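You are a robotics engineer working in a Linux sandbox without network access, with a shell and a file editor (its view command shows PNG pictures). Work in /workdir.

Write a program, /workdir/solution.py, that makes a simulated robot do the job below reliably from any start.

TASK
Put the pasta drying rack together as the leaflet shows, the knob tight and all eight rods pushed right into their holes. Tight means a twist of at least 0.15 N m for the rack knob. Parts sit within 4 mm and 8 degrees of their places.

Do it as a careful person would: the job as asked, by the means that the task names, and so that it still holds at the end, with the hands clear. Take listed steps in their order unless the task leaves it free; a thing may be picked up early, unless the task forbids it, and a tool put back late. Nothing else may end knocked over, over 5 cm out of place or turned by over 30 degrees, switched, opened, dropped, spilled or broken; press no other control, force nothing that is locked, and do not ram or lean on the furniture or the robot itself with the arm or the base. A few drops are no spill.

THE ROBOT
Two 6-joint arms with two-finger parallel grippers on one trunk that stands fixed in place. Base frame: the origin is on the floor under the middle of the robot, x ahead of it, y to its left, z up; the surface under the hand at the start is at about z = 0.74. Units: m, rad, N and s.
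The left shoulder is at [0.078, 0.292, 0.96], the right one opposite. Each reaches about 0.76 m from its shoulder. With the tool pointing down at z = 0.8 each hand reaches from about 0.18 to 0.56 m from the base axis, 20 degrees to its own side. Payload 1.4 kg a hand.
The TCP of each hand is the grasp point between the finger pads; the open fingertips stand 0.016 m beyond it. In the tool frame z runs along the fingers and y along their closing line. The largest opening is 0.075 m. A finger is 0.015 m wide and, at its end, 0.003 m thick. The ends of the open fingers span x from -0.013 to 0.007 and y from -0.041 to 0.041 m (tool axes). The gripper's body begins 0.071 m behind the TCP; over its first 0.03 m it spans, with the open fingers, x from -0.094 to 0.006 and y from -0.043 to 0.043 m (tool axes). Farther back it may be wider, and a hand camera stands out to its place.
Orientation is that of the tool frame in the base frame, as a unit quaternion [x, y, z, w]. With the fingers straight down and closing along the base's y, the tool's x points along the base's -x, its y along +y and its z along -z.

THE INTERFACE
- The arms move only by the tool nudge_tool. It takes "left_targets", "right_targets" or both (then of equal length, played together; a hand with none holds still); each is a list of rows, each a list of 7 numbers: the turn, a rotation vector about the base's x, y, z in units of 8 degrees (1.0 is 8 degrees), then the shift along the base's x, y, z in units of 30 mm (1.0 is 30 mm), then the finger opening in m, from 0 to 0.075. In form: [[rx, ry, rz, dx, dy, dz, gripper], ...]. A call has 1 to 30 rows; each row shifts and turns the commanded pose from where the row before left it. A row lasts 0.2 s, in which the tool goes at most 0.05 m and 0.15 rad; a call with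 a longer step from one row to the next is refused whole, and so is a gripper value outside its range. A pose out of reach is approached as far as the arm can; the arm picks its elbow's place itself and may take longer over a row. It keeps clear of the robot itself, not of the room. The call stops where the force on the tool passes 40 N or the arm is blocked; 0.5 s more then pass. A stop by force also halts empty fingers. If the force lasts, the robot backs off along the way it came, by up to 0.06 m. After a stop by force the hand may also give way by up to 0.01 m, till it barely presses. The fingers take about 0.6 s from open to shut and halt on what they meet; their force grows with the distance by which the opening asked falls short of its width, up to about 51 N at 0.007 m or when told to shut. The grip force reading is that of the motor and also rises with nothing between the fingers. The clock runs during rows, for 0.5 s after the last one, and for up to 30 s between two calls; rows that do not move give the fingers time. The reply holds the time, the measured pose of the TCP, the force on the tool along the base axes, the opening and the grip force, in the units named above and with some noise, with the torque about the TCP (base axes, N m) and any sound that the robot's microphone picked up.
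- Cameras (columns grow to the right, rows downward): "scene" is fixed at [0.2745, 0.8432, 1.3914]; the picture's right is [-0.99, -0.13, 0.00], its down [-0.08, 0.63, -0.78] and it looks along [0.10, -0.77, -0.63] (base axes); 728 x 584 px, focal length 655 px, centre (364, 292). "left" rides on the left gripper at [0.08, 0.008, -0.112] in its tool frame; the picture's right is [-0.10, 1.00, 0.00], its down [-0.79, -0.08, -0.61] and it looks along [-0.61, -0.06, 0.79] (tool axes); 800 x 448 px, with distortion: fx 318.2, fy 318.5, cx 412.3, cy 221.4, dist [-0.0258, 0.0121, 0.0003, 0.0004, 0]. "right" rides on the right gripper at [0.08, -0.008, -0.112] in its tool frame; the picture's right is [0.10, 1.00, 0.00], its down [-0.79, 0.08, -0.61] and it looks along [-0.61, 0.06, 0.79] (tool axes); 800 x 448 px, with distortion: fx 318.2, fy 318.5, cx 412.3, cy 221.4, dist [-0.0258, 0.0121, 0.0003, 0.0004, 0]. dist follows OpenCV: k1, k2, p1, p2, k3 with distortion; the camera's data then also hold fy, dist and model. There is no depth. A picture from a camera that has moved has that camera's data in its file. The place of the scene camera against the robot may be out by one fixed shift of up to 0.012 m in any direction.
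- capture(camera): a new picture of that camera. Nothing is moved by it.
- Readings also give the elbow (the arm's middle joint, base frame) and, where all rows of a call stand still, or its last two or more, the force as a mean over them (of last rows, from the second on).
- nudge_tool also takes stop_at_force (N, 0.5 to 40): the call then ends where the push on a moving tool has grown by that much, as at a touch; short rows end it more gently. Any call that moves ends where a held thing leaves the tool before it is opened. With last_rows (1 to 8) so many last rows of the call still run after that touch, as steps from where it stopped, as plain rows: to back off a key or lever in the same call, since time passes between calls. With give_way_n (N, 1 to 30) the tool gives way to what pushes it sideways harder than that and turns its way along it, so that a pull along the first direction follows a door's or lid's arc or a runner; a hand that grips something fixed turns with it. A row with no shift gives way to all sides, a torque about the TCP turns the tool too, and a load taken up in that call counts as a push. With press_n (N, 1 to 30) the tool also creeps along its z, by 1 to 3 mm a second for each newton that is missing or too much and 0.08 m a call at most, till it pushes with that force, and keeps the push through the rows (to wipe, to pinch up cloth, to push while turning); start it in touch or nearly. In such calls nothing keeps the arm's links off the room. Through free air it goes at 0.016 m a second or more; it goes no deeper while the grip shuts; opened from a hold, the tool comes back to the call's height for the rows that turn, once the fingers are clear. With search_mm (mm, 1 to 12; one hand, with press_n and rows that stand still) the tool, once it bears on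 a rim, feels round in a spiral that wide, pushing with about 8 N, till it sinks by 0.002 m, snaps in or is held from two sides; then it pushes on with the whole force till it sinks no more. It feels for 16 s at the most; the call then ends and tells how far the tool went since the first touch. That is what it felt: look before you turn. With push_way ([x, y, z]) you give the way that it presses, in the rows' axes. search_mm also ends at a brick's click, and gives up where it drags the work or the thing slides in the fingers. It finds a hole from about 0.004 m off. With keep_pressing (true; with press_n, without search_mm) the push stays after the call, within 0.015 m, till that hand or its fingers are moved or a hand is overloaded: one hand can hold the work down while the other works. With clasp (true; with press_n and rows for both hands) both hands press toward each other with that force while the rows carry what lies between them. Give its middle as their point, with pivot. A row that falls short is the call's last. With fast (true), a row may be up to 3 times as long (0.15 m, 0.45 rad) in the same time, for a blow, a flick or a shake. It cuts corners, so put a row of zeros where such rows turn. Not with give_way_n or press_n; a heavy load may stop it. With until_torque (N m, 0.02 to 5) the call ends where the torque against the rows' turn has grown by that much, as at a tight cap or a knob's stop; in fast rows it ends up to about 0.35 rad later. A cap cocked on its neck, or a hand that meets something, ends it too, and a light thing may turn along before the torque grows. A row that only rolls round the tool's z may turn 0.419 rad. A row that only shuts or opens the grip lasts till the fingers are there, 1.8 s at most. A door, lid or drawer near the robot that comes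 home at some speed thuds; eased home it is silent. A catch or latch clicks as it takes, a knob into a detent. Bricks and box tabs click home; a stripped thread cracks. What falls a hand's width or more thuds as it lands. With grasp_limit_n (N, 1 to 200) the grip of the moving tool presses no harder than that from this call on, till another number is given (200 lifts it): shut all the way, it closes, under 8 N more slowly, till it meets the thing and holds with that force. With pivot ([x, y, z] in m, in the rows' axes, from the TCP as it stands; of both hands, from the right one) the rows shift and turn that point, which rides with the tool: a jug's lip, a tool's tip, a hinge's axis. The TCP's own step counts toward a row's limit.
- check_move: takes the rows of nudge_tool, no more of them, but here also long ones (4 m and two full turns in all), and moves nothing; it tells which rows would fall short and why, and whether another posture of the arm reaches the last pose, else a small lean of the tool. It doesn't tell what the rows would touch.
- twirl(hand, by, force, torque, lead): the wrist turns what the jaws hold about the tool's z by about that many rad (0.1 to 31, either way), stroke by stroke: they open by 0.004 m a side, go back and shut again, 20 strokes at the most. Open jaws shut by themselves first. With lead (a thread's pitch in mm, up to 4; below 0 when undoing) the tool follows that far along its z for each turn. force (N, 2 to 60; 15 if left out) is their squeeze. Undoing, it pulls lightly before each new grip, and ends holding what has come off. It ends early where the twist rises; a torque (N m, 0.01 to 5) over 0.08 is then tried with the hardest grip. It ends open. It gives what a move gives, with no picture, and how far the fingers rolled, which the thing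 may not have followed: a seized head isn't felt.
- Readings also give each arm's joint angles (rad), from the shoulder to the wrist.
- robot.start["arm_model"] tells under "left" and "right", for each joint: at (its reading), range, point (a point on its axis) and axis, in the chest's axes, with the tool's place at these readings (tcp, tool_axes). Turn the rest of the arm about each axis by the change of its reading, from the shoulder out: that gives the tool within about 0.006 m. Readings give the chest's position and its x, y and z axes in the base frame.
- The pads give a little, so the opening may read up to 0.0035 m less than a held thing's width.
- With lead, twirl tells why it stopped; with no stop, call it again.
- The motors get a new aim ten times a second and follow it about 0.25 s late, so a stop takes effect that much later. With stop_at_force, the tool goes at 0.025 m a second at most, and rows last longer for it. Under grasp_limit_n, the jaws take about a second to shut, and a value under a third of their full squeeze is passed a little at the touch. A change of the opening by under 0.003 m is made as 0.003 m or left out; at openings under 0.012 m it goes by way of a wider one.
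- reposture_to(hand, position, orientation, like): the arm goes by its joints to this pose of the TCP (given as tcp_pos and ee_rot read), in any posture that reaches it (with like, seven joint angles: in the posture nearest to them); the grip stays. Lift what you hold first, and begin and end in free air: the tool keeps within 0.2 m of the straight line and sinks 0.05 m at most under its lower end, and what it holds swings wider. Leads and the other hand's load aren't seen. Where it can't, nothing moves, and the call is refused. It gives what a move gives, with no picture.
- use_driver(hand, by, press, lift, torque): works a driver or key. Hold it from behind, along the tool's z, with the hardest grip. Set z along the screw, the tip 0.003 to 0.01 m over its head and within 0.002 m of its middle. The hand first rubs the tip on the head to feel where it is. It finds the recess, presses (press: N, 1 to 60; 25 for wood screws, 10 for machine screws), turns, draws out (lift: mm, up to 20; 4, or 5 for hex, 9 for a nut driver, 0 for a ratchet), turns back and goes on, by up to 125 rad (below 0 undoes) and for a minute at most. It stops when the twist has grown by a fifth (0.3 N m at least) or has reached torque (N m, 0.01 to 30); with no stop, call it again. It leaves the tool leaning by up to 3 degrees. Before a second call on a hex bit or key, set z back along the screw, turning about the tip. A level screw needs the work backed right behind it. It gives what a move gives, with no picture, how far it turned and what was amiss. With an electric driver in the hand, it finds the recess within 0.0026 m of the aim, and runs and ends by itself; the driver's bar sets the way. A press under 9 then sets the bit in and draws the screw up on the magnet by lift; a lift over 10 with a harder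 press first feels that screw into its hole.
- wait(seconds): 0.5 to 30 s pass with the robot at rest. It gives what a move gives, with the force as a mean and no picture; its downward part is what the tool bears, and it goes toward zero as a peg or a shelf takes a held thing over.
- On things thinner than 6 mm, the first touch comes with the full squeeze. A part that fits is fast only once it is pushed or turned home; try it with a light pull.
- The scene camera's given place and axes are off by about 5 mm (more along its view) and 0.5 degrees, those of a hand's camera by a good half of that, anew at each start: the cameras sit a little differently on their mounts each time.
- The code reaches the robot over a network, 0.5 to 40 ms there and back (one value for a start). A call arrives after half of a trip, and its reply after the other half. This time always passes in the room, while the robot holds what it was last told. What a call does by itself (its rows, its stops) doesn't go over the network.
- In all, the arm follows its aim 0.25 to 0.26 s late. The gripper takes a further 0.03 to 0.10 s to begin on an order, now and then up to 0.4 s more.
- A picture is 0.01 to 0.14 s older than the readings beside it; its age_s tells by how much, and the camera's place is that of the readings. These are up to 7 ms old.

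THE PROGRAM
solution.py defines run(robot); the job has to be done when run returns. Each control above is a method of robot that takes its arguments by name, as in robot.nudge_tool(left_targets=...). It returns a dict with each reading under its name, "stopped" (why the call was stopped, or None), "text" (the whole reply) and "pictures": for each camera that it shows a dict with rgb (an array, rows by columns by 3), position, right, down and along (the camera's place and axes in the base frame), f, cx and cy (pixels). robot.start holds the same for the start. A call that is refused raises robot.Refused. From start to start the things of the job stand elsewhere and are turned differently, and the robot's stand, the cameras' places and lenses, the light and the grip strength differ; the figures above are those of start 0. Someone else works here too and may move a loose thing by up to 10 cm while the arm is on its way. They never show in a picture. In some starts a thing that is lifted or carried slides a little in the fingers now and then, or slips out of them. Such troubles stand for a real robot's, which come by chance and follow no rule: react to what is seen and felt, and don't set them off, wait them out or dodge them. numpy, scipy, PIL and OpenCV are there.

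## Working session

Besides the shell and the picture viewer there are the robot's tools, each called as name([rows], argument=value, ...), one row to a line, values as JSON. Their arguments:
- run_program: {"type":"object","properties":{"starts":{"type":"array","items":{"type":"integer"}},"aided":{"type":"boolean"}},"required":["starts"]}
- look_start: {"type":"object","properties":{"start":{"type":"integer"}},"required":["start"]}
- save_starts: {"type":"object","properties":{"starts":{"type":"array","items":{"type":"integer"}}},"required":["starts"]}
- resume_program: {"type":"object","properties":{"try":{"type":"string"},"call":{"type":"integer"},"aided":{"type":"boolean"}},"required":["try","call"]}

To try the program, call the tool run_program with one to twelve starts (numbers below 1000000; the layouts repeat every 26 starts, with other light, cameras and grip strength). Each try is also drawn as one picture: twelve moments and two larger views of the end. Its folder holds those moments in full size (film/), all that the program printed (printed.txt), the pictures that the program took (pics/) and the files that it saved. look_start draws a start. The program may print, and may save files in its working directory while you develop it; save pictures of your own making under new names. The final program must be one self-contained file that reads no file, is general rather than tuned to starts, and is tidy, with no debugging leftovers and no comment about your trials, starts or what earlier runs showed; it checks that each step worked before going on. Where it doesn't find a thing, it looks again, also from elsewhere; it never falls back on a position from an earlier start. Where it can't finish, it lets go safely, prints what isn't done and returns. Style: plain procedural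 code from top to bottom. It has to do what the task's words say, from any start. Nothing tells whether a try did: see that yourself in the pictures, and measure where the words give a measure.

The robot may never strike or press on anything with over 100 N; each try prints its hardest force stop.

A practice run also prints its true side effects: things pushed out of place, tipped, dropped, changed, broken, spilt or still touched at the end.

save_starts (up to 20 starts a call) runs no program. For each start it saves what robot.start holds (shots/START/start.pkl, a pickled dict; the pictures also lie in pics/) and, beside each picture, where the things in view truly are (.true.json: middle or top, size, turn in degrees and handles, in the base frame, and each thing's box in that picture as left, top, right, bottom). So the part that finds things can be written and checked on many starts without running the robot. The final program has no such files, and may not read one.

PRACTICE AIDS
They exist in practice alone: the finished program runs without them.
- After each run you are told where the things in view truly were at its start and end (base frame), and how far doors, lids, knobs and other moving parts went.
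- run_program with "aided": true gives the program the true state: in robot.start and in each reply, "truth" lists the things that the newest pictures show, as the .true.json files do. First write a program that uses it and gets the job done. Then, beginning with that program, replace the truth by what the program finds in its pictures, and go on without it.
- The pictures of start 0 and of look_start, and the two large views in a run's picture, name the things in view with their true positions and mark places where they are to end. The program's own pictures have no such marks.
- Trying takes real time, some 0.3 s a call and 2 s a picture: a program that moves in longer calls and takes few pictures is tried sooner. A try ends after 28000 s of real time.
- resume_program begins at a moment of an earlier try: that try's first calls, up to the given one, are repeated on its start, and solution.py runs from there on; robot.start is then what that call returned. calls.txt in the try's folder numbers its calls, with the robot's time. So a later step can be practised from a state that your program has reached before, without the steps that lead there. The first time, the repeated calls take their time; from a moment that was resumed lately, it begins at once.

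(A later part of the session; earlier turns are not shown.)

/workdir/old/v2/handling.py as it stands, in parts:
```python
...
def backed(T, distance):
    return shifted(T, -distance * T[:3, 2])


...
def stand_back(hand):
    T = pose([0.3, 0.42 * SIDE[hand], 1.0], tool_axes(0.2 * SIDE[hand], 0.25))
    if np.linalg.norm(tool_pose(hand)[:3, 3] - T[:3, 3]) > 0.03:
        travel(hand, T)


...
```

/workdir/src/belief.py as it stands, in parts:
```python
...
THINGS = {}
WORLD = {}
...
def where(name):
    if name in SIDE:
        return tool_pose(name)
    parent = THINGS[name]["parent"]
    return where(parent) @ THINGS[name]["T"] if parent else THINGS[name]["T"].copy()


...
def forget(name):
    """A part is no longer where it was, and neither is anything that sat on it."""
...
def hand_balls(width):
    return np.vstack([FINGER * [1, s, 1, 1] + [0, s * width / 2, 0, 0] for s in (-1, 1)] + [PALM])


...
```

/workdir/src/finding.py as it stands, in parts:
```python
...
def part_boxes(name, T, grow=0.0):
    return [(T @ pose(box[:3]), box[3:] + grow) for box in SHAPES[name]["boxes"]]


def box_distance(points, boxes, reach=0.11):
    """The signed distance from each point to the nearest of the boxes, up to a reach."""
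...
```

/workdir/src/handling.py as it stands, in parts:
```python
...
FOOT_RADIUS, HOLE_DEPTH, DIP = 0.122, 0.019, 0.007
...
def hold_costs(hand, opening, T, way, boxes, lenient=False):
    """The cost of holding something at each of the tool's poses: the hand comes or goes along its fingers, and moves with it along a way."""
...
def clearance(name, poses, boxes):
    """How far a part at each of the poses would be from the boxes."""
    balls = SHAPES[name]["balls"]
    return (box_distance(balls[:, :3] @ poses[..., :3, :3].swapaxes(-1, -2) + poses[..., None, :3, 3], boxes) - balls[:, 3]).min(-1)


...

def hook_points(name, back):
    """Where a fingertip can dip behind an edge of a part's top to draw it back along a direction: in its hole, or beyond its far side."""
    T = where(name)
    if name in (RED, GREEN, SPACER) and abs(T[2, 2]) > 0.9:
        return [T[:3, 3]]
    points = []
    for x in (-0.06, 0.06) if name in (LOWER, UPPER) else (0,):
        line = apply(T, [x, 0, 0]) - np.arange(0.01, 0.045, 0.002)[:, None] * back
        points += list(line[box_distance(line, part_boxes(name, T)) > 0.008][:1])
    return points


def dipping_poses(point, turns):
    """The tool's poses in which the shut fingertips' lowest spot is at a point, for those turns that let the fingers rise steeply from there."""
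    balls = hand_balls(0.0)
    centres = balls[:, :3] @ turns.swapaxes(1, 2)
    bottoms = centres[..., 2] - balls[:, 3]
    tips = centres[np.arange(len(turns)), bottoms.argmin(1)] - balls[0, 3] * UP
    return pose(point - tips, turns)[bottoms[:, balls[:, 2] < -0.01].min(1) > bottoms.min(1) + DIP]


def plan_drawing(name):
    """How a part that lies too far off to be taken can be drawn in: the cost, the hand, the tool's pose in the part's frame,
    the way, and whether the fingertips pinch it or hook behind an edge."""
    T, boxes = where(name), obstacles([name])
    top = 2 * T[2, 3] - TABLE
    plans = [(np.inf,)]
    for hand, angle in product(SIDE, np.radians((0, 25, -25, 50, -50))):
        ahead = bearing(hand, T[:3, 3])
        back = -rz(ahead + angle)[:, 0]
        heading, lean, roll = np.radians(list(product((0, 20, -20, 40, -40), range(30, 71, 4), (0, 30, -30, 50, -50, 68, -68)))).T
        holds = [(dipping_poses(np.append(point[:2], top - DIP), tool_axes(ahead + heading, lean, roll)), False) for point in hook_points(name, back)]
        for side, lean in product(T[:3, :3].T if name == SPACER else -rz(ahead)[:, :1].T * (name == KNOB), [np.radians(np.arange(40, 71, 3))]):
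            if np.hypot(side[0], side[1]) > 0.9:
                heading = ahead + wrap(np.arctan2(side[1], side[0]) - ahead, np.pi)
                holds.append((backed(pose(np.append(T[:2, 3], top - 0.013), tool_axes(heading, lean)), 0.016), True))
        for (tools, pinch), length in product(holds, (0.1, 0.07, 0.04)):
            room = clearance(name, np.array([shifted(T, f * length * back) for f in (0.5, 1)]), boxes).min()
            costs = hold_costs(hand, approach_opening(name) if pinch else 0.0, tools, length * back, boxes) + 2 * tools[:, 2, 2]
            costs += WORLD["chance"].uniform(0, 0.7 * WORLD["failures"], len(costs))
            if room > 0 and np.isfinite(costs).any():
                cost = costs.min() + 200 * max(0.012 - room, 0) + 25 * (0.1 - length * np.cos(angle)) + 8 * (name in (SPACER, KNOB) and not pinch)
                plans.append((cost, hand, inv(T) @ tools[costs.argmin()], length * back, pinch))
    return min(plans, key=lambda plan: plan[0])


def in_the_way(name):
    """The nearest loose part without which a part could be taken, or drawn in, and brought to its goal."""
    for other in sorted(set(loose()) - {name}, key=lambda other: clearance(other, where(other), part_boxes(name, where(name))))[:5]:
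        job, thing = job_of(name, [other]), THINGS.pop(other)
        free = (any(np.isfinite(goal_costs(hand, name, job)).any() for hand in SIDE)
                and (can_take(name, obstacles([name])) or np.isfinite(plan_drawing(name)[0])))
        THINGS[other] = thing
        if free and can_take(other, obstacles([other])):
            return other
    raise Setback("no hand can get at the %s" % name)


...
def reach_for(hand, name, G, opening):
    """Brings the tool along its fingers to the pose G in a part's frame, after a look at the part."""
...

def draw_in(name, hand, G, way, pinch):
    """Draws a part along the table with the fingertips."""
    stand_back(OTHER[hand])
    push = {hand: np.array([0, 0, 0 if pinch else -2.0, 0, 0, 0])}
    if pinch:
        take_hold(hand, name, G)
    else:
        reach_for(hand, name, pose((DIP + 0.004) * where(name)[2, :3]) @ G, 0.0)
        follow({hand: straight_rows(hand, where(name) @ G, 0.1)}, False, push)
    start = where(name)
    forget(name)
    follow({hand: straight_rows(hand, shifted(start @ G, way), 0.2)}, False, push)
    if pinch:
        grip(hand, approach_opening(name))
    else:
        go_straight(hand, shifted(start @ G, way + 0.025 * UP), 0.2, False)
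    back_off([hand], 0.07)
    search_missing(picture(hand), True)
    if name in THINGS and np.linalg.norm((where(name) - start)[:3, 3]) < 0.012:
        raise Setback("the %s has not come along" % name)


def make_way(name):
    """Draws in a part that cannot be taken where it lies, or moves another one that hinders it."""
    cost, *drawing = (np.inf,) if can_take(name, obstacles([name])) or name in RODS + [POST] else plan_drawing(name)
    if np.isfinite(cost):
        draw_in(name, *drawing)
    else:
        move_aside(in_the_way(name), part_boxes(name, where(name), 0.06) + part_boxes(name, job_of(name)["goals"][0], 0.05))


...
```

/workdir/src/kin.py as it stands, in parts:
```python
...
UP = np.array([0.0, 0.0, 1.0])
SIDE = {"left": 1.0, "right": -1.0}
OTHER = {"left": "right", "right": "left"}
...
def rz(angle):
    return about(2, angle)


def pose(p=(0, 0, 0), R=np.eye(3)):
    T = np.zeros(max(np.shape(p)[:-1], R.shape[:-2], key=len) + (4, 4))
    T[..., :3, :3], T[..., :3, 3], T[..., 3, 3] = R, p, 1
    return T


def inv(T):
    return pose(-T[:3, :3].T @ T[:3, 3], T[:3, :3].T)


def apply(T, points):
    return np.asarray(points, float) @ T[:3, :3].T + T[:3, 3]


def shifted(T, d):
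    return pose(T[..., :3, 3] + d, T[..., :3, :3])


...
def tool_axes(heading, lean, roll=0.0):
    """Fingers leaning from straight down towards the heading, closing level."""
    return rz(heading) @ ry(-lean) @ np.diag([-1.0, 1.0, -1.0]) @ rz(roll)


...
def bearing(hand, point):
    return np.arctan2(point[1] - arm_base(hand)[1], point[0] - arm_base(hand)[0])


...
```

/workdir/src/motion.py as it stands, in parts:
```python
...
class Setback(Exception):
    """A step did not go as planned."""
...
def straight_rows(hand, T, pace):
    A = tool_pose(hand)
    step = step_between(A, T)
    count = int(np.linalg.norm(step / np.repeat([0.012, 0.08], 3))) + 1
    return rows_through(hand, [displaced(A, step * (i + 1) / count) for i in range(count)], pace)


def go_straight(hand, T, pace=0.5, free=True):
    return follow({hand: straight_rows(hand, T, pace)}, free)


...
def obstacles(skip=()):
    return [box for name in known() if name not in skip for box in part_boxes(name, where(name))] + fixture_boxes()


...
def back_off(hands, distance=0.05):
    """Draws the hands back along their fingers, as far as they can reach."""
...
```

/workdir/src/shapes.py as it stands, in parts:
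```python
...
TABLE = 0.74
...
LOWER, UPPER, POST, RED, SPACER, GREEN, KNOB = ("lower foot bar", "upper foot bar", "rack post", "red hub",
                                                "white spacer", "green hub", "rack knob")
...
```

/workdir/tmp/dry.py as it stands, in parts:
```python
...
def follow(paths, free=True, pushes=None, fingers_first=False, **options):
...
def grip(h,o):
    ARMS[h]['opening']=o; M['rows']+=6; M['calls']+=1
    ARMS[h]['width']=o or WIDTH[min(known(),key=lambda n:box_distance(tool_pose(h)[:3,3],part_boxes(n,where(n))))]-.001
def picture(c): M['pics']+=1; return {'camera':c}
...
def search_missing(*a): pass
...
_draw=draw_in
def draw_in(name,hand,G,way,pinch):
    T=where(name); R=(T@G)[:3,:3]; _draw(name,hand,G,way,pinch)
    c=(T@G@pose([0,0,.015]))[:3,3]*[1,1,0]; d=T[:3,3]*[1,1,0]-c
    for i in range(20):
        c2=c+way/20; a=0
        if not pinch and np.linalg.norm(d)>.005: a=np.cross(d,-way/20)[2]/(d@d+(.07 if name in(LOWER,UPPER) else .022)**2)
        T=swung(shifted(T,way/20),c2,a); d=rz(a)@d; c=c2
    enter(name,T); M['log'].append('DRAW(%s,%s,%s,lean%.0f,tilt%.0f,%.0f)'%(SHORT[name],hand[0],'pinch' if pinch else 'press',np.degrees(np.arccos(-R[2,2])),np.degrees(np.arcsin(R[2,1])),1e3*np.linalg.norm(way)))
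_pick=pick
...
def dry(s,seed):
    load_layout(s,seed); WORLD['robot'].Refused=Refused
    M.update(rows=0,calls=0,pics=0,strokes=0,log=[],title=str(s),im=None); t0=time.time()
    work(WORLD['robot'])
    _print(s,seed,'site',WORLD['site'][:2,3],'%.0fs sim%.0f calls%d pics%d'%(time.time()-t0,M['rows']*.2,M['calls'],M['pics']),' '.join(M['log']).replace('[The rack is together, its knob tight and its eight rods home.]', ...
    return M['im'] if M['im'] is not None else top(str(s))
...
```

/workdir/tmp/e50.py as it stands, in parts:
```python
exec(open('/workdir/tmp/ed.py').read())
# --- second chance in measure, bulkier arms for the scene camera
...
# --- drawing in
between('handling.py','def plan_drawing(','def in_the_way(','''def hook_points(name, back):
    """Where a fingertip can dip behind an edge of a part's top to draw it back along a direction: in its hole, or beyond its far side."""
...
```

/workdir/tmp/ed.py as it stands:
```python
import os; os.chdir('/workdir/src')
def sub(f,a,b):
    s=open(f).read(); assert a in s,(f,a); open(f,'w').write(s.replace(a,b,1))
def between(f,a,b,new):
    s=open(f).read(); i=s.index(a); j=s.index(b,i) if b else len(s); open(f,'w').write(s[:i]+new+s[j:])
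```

View /workdir/runs/044_start45/film.png

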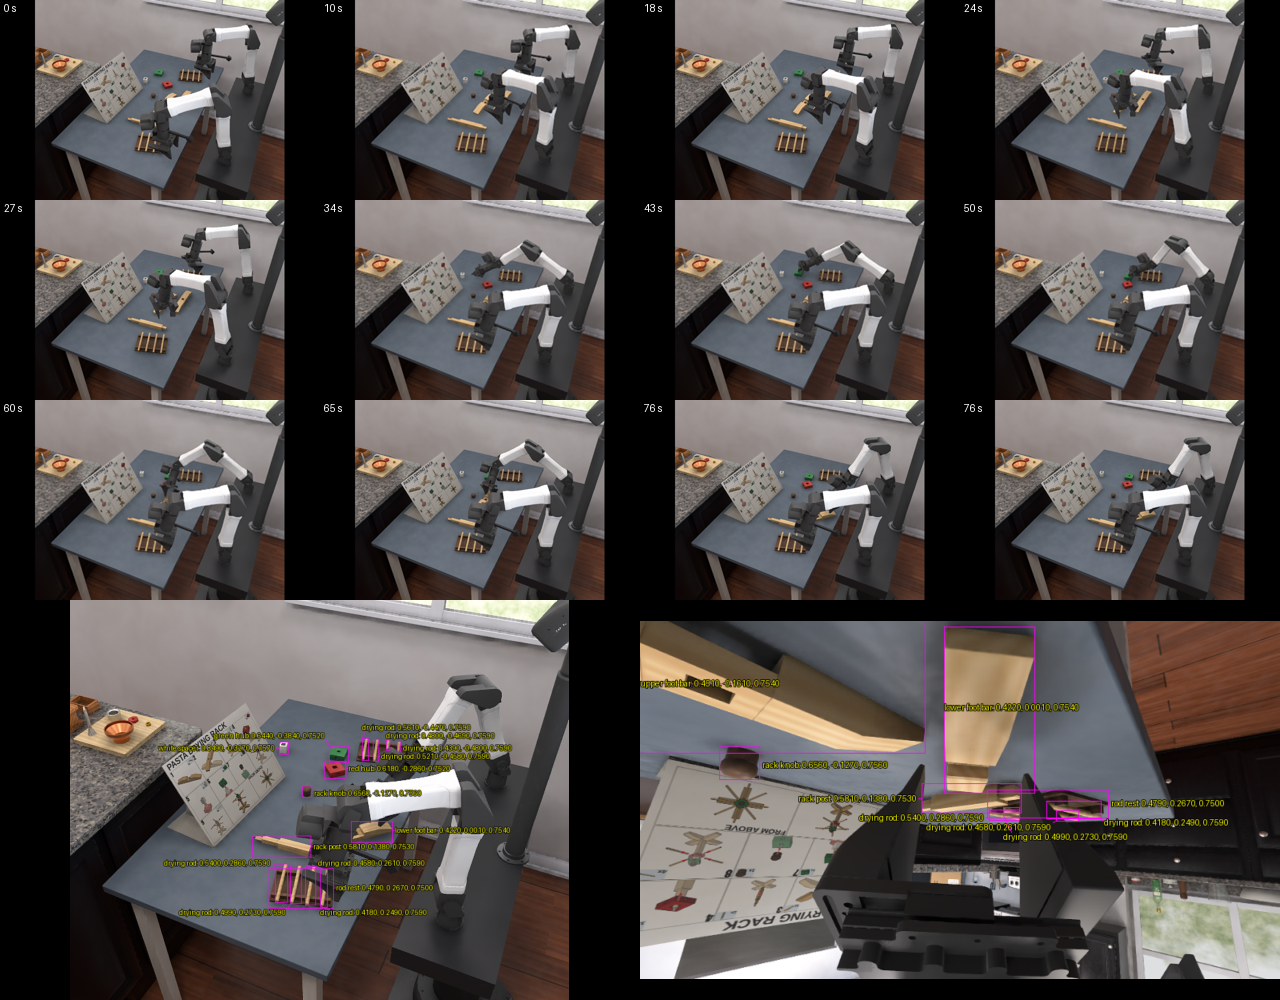

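```bash
cd /workdir; cat > tmp/e51.py <<'E'
exec(open('/workdir/tmp/ed.py').read())
between('handling.py','def hook_points(','def in_the_way(','''def dipping_poses(point, turns):
    """The tool's poses in which the shut fingertips' lowest spot is at a point, for those turns that let the fingers rise steeply from there."""
    balls = hand_balls(0.0)
    centres = balls[:, :3] @ turns.swapaxes(1, 2)
    bottoms = centres[..., 2] - balls[:, 3]
    tips = centres[np.arange(len(turns)), bottoms.argmin(1)] - balls[0, 3] * UP
    return pose(point - tips, turns)[bottoms[:, balls[:, 2] < -0.01].min(1) > bottoms.min(1) + DIP]


def drawing_holds(name, ahead, back):
    """The holds by which a far part can be drawn back along a direction: a pinch, a fingertip behind it or a fingertip in its hole.

    Each gives the tool's poses, the opening, how far the tool sinks on the way, and a cost. The spacer tips over when drawn by its hole."""
    T, light, holds = where(name), name in (SPACER, KNOB), []
    top = np.append(T[:2, 3], 2 * T[2, 3] - TABLE)
    heading, lean, roll = np.radians(list(product((0, 20, -20, 40, -40), range(30, 71, 4), (0, 30, -30, 50, -50, 68, -68)))).T
    turns = tool_axes(ahead + heading, lean, roll)
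    holed = name in (RED, GREEN, SPACER) and abs(T[2, 2]) > 0.9
    if holed:
        holds.append((dipping_poses(top - DIP * UP, turns), 0.0, 0.016 * light, 16 * light))
    for x in (-0.06, 0.06) if name in (LOWER, UPPER) else (0,) if light or not holed else ():
        line = apply(T, [x, 0, 0]) - np.arange(0.01, 0.045, 0.002)[:, None] * back
        for point in line[box_distance(line, part_boxes(name, T)) > 0.007][:1]:
            holds.append((dipping_poses(np.append(point[:2], top[2] - DIP), turns), 0.0, 0.0, 8 * light))
    heading, lean = np.radians(list(product(range(-24, 25, 8), range(40, 71, 3)))).T
    turns = tool_axes(ahead + heading, lean)
    square = np.abs(turns[:, :, 1] @ T[:3, :3]).max(1) > 0.98
    for short in (0.008, 0.012, 0.016, 0.023) if light else ():
        poses = backed(pose(top - 0.012 * UP, turns), short)
        holds.append((poses[square & (name == SPACER) | (short < 0.02)], 0.06, 0.0, 250 * (short - 0.008)))
    return holds


def plan_drawing(name):
    """How a part that lies too far off to be taken can be drawn in: the cost, the hand, the tool's pose in the part's frame, its opening and the way."""
    T, boxes, plans = where(name), obstacles([name]), [(np.inf,)]
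    for hand, angle in product(SIDE, np.radians((0, 25, -25, 50, -50))):
        ahead = bearing(hand, T[:3, 3])
        back = -rz(ahead + angle)[:, 0]
        for (tools, opening, sink, extra), length in product(drawing_holds(name, ahead, back), (0.1, 0.07, 0.04)):
            way = length * back - sink * UP
            room = clearance(name, np.array([shifted(T, f * length * back) for f in (0.5, 1)]), boxes).min()
            costs = hold_costs(hand, opening, tools, way, boxes) + 2 * tools[:, 2, 2] + WORLD["chance"].uniform(0, 0.7 * WORLD["failures"], len(tools))
            if room > 0 and length > 4 * sink and np.isfinite(costs).any():
                cost = costs.min() + extra + 200 * max(0.012 - room, 0) + 25 * (0.1 - length * np.cos(angle))
                plans.append((cost, hand, inv(T) @ tools[costs.argmin()], opening, way))
    return min(plans, key=lambda plan: plan[0])


''')
between('handling.py','def draw_in(','def make_way(','''def draw_in(name, hand, G, opening, way):
    """Draws a part along the table with the fingertips, which pinch it if they come open."""
    stand_back(OTHER[hand])
    push = {hand: np.array([0, 0, 0 if opening or name in (SPACER, KNOB) else -2.0, 0, 0, 0])}
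    reach_for(hand, name, G if opening else pose((DIP + 0.004) * where(name)[2, :3]) @ G, opening)
    start = where(name)
    if opening:
        grip(hand, 0.0)
    else:
        follow({hand: straight_rows(hand, start @ G, 0.1)}, False, push)
    forget(name)
    follow({hand: straight_rows(hand, shifted(start @ G, way), 0.2)}, False, push)
    if opening:
        grip(hand, opening)
    else:
        go_straight(hand, shifted(start @ G, way * [1, 1, 0] + 0.025 * UP), 0.2, False)
    back_off([hand], 0.07)
    search_missing(picture(hand), True)
    if name in THINGS and np.linalg.norm((where(name) - start)[:3, 3]) < 0.012:
        raise Setback("the %s has not come along" % name)


''')
s=open('/workdir/tmp/dry.py').read()
s=s.replace('def draw_in(name,hand,G,way,pinch):\n    T=where(name); R=(T@G)[:3,:3]; _draw(name,hand,G,way,pinch)','def draw_in(name,hand,G,pinch,way):\n    T=where(name); R=(T@G)[:3,:3]; _draw(name,hand,G,pinch,way); sink=way[2]; way=way*[1,1,0]').replace("'pinch' if pinch else 'press'","'pinch%.0f'%(1e3*np.linalg.norm(G[:2,3])) if pinch else 'hole' if sink else 'hook'")
open('/workdir/tmp/dry.py','w').write(s)
E
python3 tmp/e51.py; (for k in n 1 2; do OMP_NUM_THREADS=1 python3 tmp/dry.py $k 9 13 15 19; done > tmp/d1.txt 2>&1 &  for k in 3 4 5; do OMP_NUM_THREADS=1 python3 tmp/dry.py $k 9 13 15 19; done > tmp/d2.txt 2>&1; wait); cut -c1-260 tmp/d1.txt tmp/d2.txt; cat tmp/topview.py | head -30
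```

```text
9 None site [ 0.42 -0.02] 12s sim530 calls266 pics161 UPr0.3 > DRAW(SP,r,pinch6,lean52,tilt0,100) LOr0.1 > UPr0.3 POl2.4 REr0.3 SPr0.4 GRr0.3 KNr0.2 T turn45 r1l0.2 r5r0.2 = turn90 r2l0.2 r6r0.2 = turn45 r3l0.4 r7r0.2 = turn90 r4l0.7 r8r0.3 = OK
13 None site [ 0.48 -0.  ] 11s sim533 calls274 pics166 UPl0.2 > DRAW(SP,l,hook,lean54,tilt-38,100) LOr1.0 > UPl0.1 POl1.1 > POl0.5 REr0.2 SPl2.0 GRr0.9 KNl2.8 T turn45 r1l0.3 r5r0.3 = turn90 r2l0.3 r6r0.3 = turn45 r3l0.5 r7r0.5 = turn90 r4l0.8 r8r0.7 = OK
15 None site [ 0.42 -0.  ] 12s sim536 calls283 pics171 UPl0.1 > GRr0.2 > DRAW(LO,l,hook,lean34,tilt0,40) LOl0.6 > UPl0.1 POl0.6 > POl0.5 REr0.4 SPl0.9 GRr0.4 KNr2.8 T turn45 r1l0.2 r5r0.2 = turn90 r2l0.2 r6r0.2 = turn45 r3l0.3 r7r0.3 = turn90 r4l0.3 r8r0.3 = O
19 None site [ 0.41 -0.  ] 12s sim551 calls273 pics164 DRAW(SP,r,hole,lean58,tilt-52,100) DRAW(GR,r,hook,lean50,tilt23,100) LOr0.3 > UPr0.3 POl1.4 > POl1.0 REr0.3 SPr0.3 GRr0.4 KNr0.2 T turn45 r1l0.2 r5r0.2 = turn90 r2l0.2 r6r0.2 = turn45 r3l0.3 r7r0.3 = turn9
9 1 site [ 0.42 -0.02] 10s sim528 calls272 pics166 UPr0.6 > DRAW(SP,r,pinch13,lean55,tilt0,100) LOr0.2 > UPr0.4 POl0.5 > POl0.6 REr0.4 SPl1.3 GRr0.4 KNr0.3 T turn45 r1l0.2 r5r0.3 = turn90 r2l0.2 r6r0.3 = turn45 r3l0.4 r7r0.4 = turn90 r4l0.7 r8r0.4 = OK
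13 1 site [ 0.48 -0.  ] 10s sim534 calls278 pics166 UPl0.2 > DRAW(SP,l,hook,lean54,tilt38,100) LOr0.9 > UPl0.1 POl1.2 > POl0.6 REr0.2 SPl0.4 GRr0.9 KNl2.9 T turn45 r1l0.3 r5r0.3 = turn90 r2l0.4 r6r0.3 = turn45 r3l0.6 r7r0.5 = turn90 r4l0.9 r8r0.7 = OK
15 1 site [ 0.42 -0.  ] 10s sim549 calls294 pics174 UPl0.2 > GRr0.3 > DRAW(SP,l,pinch6,lean52,tilt0,40) DRAW(LO,l,hook,lean46,tilt0,40) LOl2.5 > UPl0.1 POl1.2 > POl0.3 REr0.4 SPl1.7 GRr0.4 KNr3.5 T turn45 r1l0.4 r5r0.2 = turn90 r2l0.4 r6r0.2 = turn45 r3l0.6 r7
19 1 site [ 0.41 -0.  ] 10s sim548 calls273 pics164 DRAW(SP,r,hole,lean58,tilt52,100) DRAW(GR,r,hook,lean50,tilt36,100) LOr0.3 > UPr0.3 POl1.5 > POl1.1 REr0.3 SPr0.3 GRr0.4 KNr0.2 T turn45 r1l0.2 r5r0.2 = turn90 r2l0.2 r6r0.2 = turn45 r3l0.3 r7r0.3 = turn90 r4
9 2 site [ 0.42 -0.02] 11s sim556 calls276 pics166 UPr0.3 > DRAW(SP,r,pinch6,lean52,tilt0,100) LOr0.1 > UPr0.3 POl0.6 > POl0.8 REr0.5 SPr0.4 GRr0.3 KNr0.2 T turn45 r1l0.2 r5r0.2 = turn90 r2l0.3 r6r0.2 = turn45 r3l0.4 r7r0.3 = turn90 r4l0.7 r8r0.3 = OK
13 2 site [ 0.48 -0.  ] 11s sim537 calls274 pics166 UPl0.2 > DRAW(SP,l,hook,lean54,tilt49,100) LOr1.0 > UPl0.1 POl1.4 > POl0.6 REr0.2 SPl1.7 GRr1.0 KNl3.3 T turn45 r1l0.4 r5r0.3 = turn90 r2l0.5 r6r0.3 = turn45 r3l0.8 r7r0.5 = turn90 r4l1.2 r8r0.7 = OK
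15 2 site [ 0.42 -0.  ] 10s sim537 calls287 pics171 UPl0.2 > GRr0.3 > DRAW(LO,l,hook,lean42,tilt0,40) LOl2.0 > UPl0.1 POl1.0 > POl0.5 REr0.5 SPl4.3 GRr0.4 KNr3.9 T turn45 r1l0.3 r5r0.2 = turn90 r2l0.4 r6r0.2 = turn45 r3l0.5 r7r0.3 = turn90 r4l0.7 r8r0.4 = OK
19 2 site [ 0.41 -0.  ] 37s sim149 calls74 pics139 DRAW(GR,r,hook,lean58,tilt52,100) LOr0.3 > UPr0.3 POl1.4 > POl0.6 REr0.4 [Setback: no hand can get at the white spacer] [Setback: no hand can get at the white spacer] [Setback: no hand can get at the white spa
9 3 site [ 0.42 -0.02] 11s sim550 calls276 pics166 UPr0.3 > DRAW(SP,r,pinch6,lean52,tilt0,100) LOr0.1 > UPr0.3 POl0.4 > POl0.2 REr0.5 SPr0.4 GRr0.3 KNr0.2 T turn45 r1l0.2 r5r0.2 = turn90 r2l0.2 r6r0.2 = turn45 r3l0.4 r7r0.2 = turn90 r4l0.6 r8r0.3 = OK
13 3 site [ 0.48 -0.  ] 13s sim544 calls278 pics166 UPl0.2 > DRAW(SP,l,hook,lean54,tilt-49,100) LOr1.0 > UPl0.2 POl1.1 > POl0.9 REr0.2 SPl1.1 GRr1.0 KNl5.1 T turn45 r1l0.4 r5r0.3 = turn90 r2l0.4 r6r0.3 = turn45 r3l0.7 r7r0.5 = turn90 r4l1.0 r8r0.7 = OK
15 3 site [ 0.42 -0.  ] 14s sim540 calls283 pics171 UPl0.1 > GRr0.3 > DRAW(LO,l,hook,lean38,tilt0,40) LOl0.8 > UPl0.1 POl0.8 > POl0.4 REr0.5 SPl1.7 GRr0.5 KNr5.8 T turn45 r1l0.2 r5r0.2 = turn90 r2l0.2 r6r0.2 = turn45 r3l0.4 r7r0.3 = turn90 r4l0.5 r8r0.4 = OK
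19 3 site [ 0.41 -0.  ] 11s sim547 calls273 pics164 DRAW(SP,r,hole,lean58,tilt-52,100) DRAW(GR,r,hook,lean50,tilt-36,100) LOr0.3 > UPr0.3 POl2.1 > POl0.8 REr0.3 SPr0.3 GRr0.4 KNr0.2 T turn45 r1l0.3 r5r0.2 = turn90 r2l0.3 r6r0.2 = turn45 r3l0.6 r7r0.3 = turn90 
9 4 site [ 0.42 -0.02] 10s sim525 calls262 pics161 UPr0.4 > DRAW(SP,r,pinch6,lean52,tilt0,100) LOr0.1 > UPr0.4 POl2.2 REr0.4 SPr0.5 GRr0.4 KNr0.2 T turn45 r1l0.2 r5r0.2 = turn90 r2l0.3 r6r0.2 = turn45 r3l0.4 r7r0.3 = turn90 r4l0.7 r8r0.3 = OK
13 4 site [ 0.48 -0.  ] 10s sim531 calls274 pics166 UPl0.2 > DRAW(SP,l,hook,lean58,tilt-52,100) LOr1.9 > UPl0.2 POl1.6 > POl0.2 REr0.3 SPl0.8 GRr2.2 KNl4.7 T turn45 r1l0.5 r5r0.4 = turn90 r2l0.6 r6r0.5 = turn45 r3l1.0 r7r0.8 = turn90 r4l1.4 r8r1.1 = OK
15 4 site [ 0.42 -0.  ] 10s sim531 calls287 pics171 UPl0.2 > GRr0.3 > DRAW(LO,l,hook,lean38,tilt0,40) LOl1.7 > UPl0.1 POl0.7 > POl0.6 REr0.5 SPl1.7 GRr0.5 KNr4.3 T turn45 r1l0.3 r5r0.2 = turn90 r2l0.3 r6r0.2 = turn45 r3l0.4 r7r0.3 = turn90 r4l0.5 r8r0.4 = OK
19 4 site [ 0.41 -0.  ] 11s sim536 calls269 pics164 DRAW(SP,r,hole,lean58,tilt-52,100) DRAW(GR,r,hook,lean50,tilt23,100) LOr0.3 > UPr0.3 POl1.4 > POl1.0 REr0.3 SPr0.3 GRr0.4 KNr0.2 T turn45 r1l0.2 r5r0.2 = turn90 r2l0.2 r6r0.2 = turn45 r3l0.3 r7r0.3 = turn90 r
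9 5 site [ 0.42 -0.02] 11s sim538 calls276 pics166 UPr0.9 > DRAW(SP,r,pinch13,lean55,tilt0,100) LOr0.2 > UPr0.5 POl0.6 > POl0.8 REr0.3 SPl2.0 GRr0.5 KNr0.4 T turn45 r1l0.3 r5r0.3 = turn90 r2l0.3 r6r0.3 = turn45 r3l0.5 r7r0.5 = turn90 r4l0.8 r8r0.6 = OK
13 5 site [ 0.48 -0.  ] 11s sim534 calls274 pics166 UPl0.2 > DRAW(SP,l,hook,lean54,tilt-38,100) LOr1.1 > UPl0.1 POl1.1 > POl0.6 REr0.2 SPl2.2 GRr1.3 KNl2.8 T turn45 r1l0.3 r5r0.3 = turn90 r2l0.3 r6r0.3 = turn45 r3l0.5 r7r0.5 = turn90 r4l0.8 r8r0.8 = OK
15 5 site [ 0.42 -0.  ] 10s sim539 calls283 pics171 UPl0.1 > GRr0.2 > DRAW(LO,l,hook,lean34,tilt0,40) LOl0.5 > UPl0.1 POl0.7 > POl0.5 REr0.4 SPl0.7 GRr0.4 KNr2.9 T turn45 r1l0.2 r5r0.2 = turn90 r2l0.2 r6r0.2 = turn45 r3l0.3 r7r0.3 = turn90 r4l0.4 r8r0.3 = OK
19 5 site [ 0.41 -0.  ] 11s sim542 calls269 pics164 DRAW(SP,r,hole,lean58,tilt-52,100) DRAW(GR,r,hook,lean50,tilt23,100) LOr0.3 > UPr0.3 POl1.4 > POl1.0 REr0.3 SPr0.3 GRr0.4 KNr0.2 T turn45 r1l0.2 r5r0.2 = turn90 r2l0.2 r6r0.2 = turn45 r3l0.3 r7r0.3 = turn90 r
exec(open('/workdir/tmp/lib.py').read())
def px(p): return (int(400-p[1]*600),int(520-(p[0]-0.1)*600))
COL={'red':(220,30,30),'green':(30,170,30),'white':(150,150,255),'brown':(110,60,20),'wood':(220,170,90)}
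def poly(im,T,half,c,th=-1):
    P=apply(T,np.array(list(product((-1,1),repeat=3)))*half)[:,:2]; P=P[ConvexHull(P).vertices]
    cv2.polylines(im,[np.array([px(p) for p in P])],True,c,1) if th>0 else cv2.fillPoly(im,[np.array([px(p) for p in P])],c)
def top(title):
    im=np.full((520,800,3),255,np.uint8)
    for h in SIDE:
        for r in (.48,.675): cv2.circle(im,px(arm_base(h)),int(r*600),(200,200,200),1)
    for T,half in fixture_boxes(): poly(im,T,half,(120,120,120),1)
    e,lo,hi=WORLD['table']; cv2.line(im,px((e,lo)),px((e,hi)),(0,0,0),2)
    for n in known():
        for T,half in part_boxes(n,where(n)): poly(im,T,half,COL[SHAPES[n]['colour']])
        if n in (LOWER,UPPER,POST): cv2.putText(im,n[:1].upper() if n!=POST else 'P',px(apply(where(n),[0,0,.12*(n==POST)])),0,.8,(0,0,0),2)
    if WORLD['site'] is not None:
        for T,half in foot_boxes(): poly(im,T,half,(0,0,255),1)
        cv2.circle(im,px(WORLD['site'][:3,3]),int(.122*600),(0,0,255),1)
    cv2.putText(im,title,(5,25),0,.9,(0,0,0),2)
    return im
def load_layout(s,seed=None):
    st,TR=load_truth(s)
    try: cache=pickle.load(open('/workdir/tmp/layouts.pkl','rb'))
    except Exception: cache={}
    if s not in cache:
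        pic=develop(st['pictures']['scene'],'scene'); cache[s]=find_leaflet(pic)[1],find_table_edge(pic)[1]; pickle.dump(cache,open('/workdir/tmp/layouts.pkl','wb'))
    WORLD['leaflet']=cache[s][0]
    places=np.array([where(name)[:3,3] for name in known()])
    WORLD['table']=min(cache[s][1],places[:,0].min()),places[:,1].min()-.06,places[:,1].max()+.06
    if seed is not None:
```

```bash
cd /workdir && ls && cat build.sh && wc -l src/*.py && ls runs | tail -20
```

```text
__pycache__
build.sh
mont.py
old
pics
runs
shots
solution.py
src
start0
tmp
#!/bin/bash
# build.sh            final program
# build.sh dev [ck]   with logging, optionally resuming from a checkpoint
cd /workdir/src; cat head.py kin.py shapes.py vision.py belief.py finding.py motion.py looking.py handling.py task.py > ../solution.py
if [ "$1" = dev ]; then cat dev.py >> ../solution.py; echo "RESUME = '${2:+/workdir/runs/$2}'" >> ../solution.py; [ -n "$3" ] && cat $3.py >> ../solution.py; fi
python3 -m py_compile ../solution.py && wc -l ../solution.py
   444 src/belief.py
   167 src/dev.py
   188 src/finding.py
   456 src/handling.py
    12 src/head.py
   162 src/kin.py
   127 src/looking.py
   329 src/motion.py
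   159 src/shapes.py
   571 src/task.py
   147 src/vision.py
    14 src/x1.py
     8 src/x2.py
    31 src/x3.py
    16 src/x4.py
  2831 total
036_start3
037_start3
038_start3
039_start0
040_start0
041_start0
042_start3
043_start3
044_start13
044_start15
044_start19
044_start20
044_start31
044_start33
044_start39
044_start45
044_start46
044_start47
044_start7
044_start9
```

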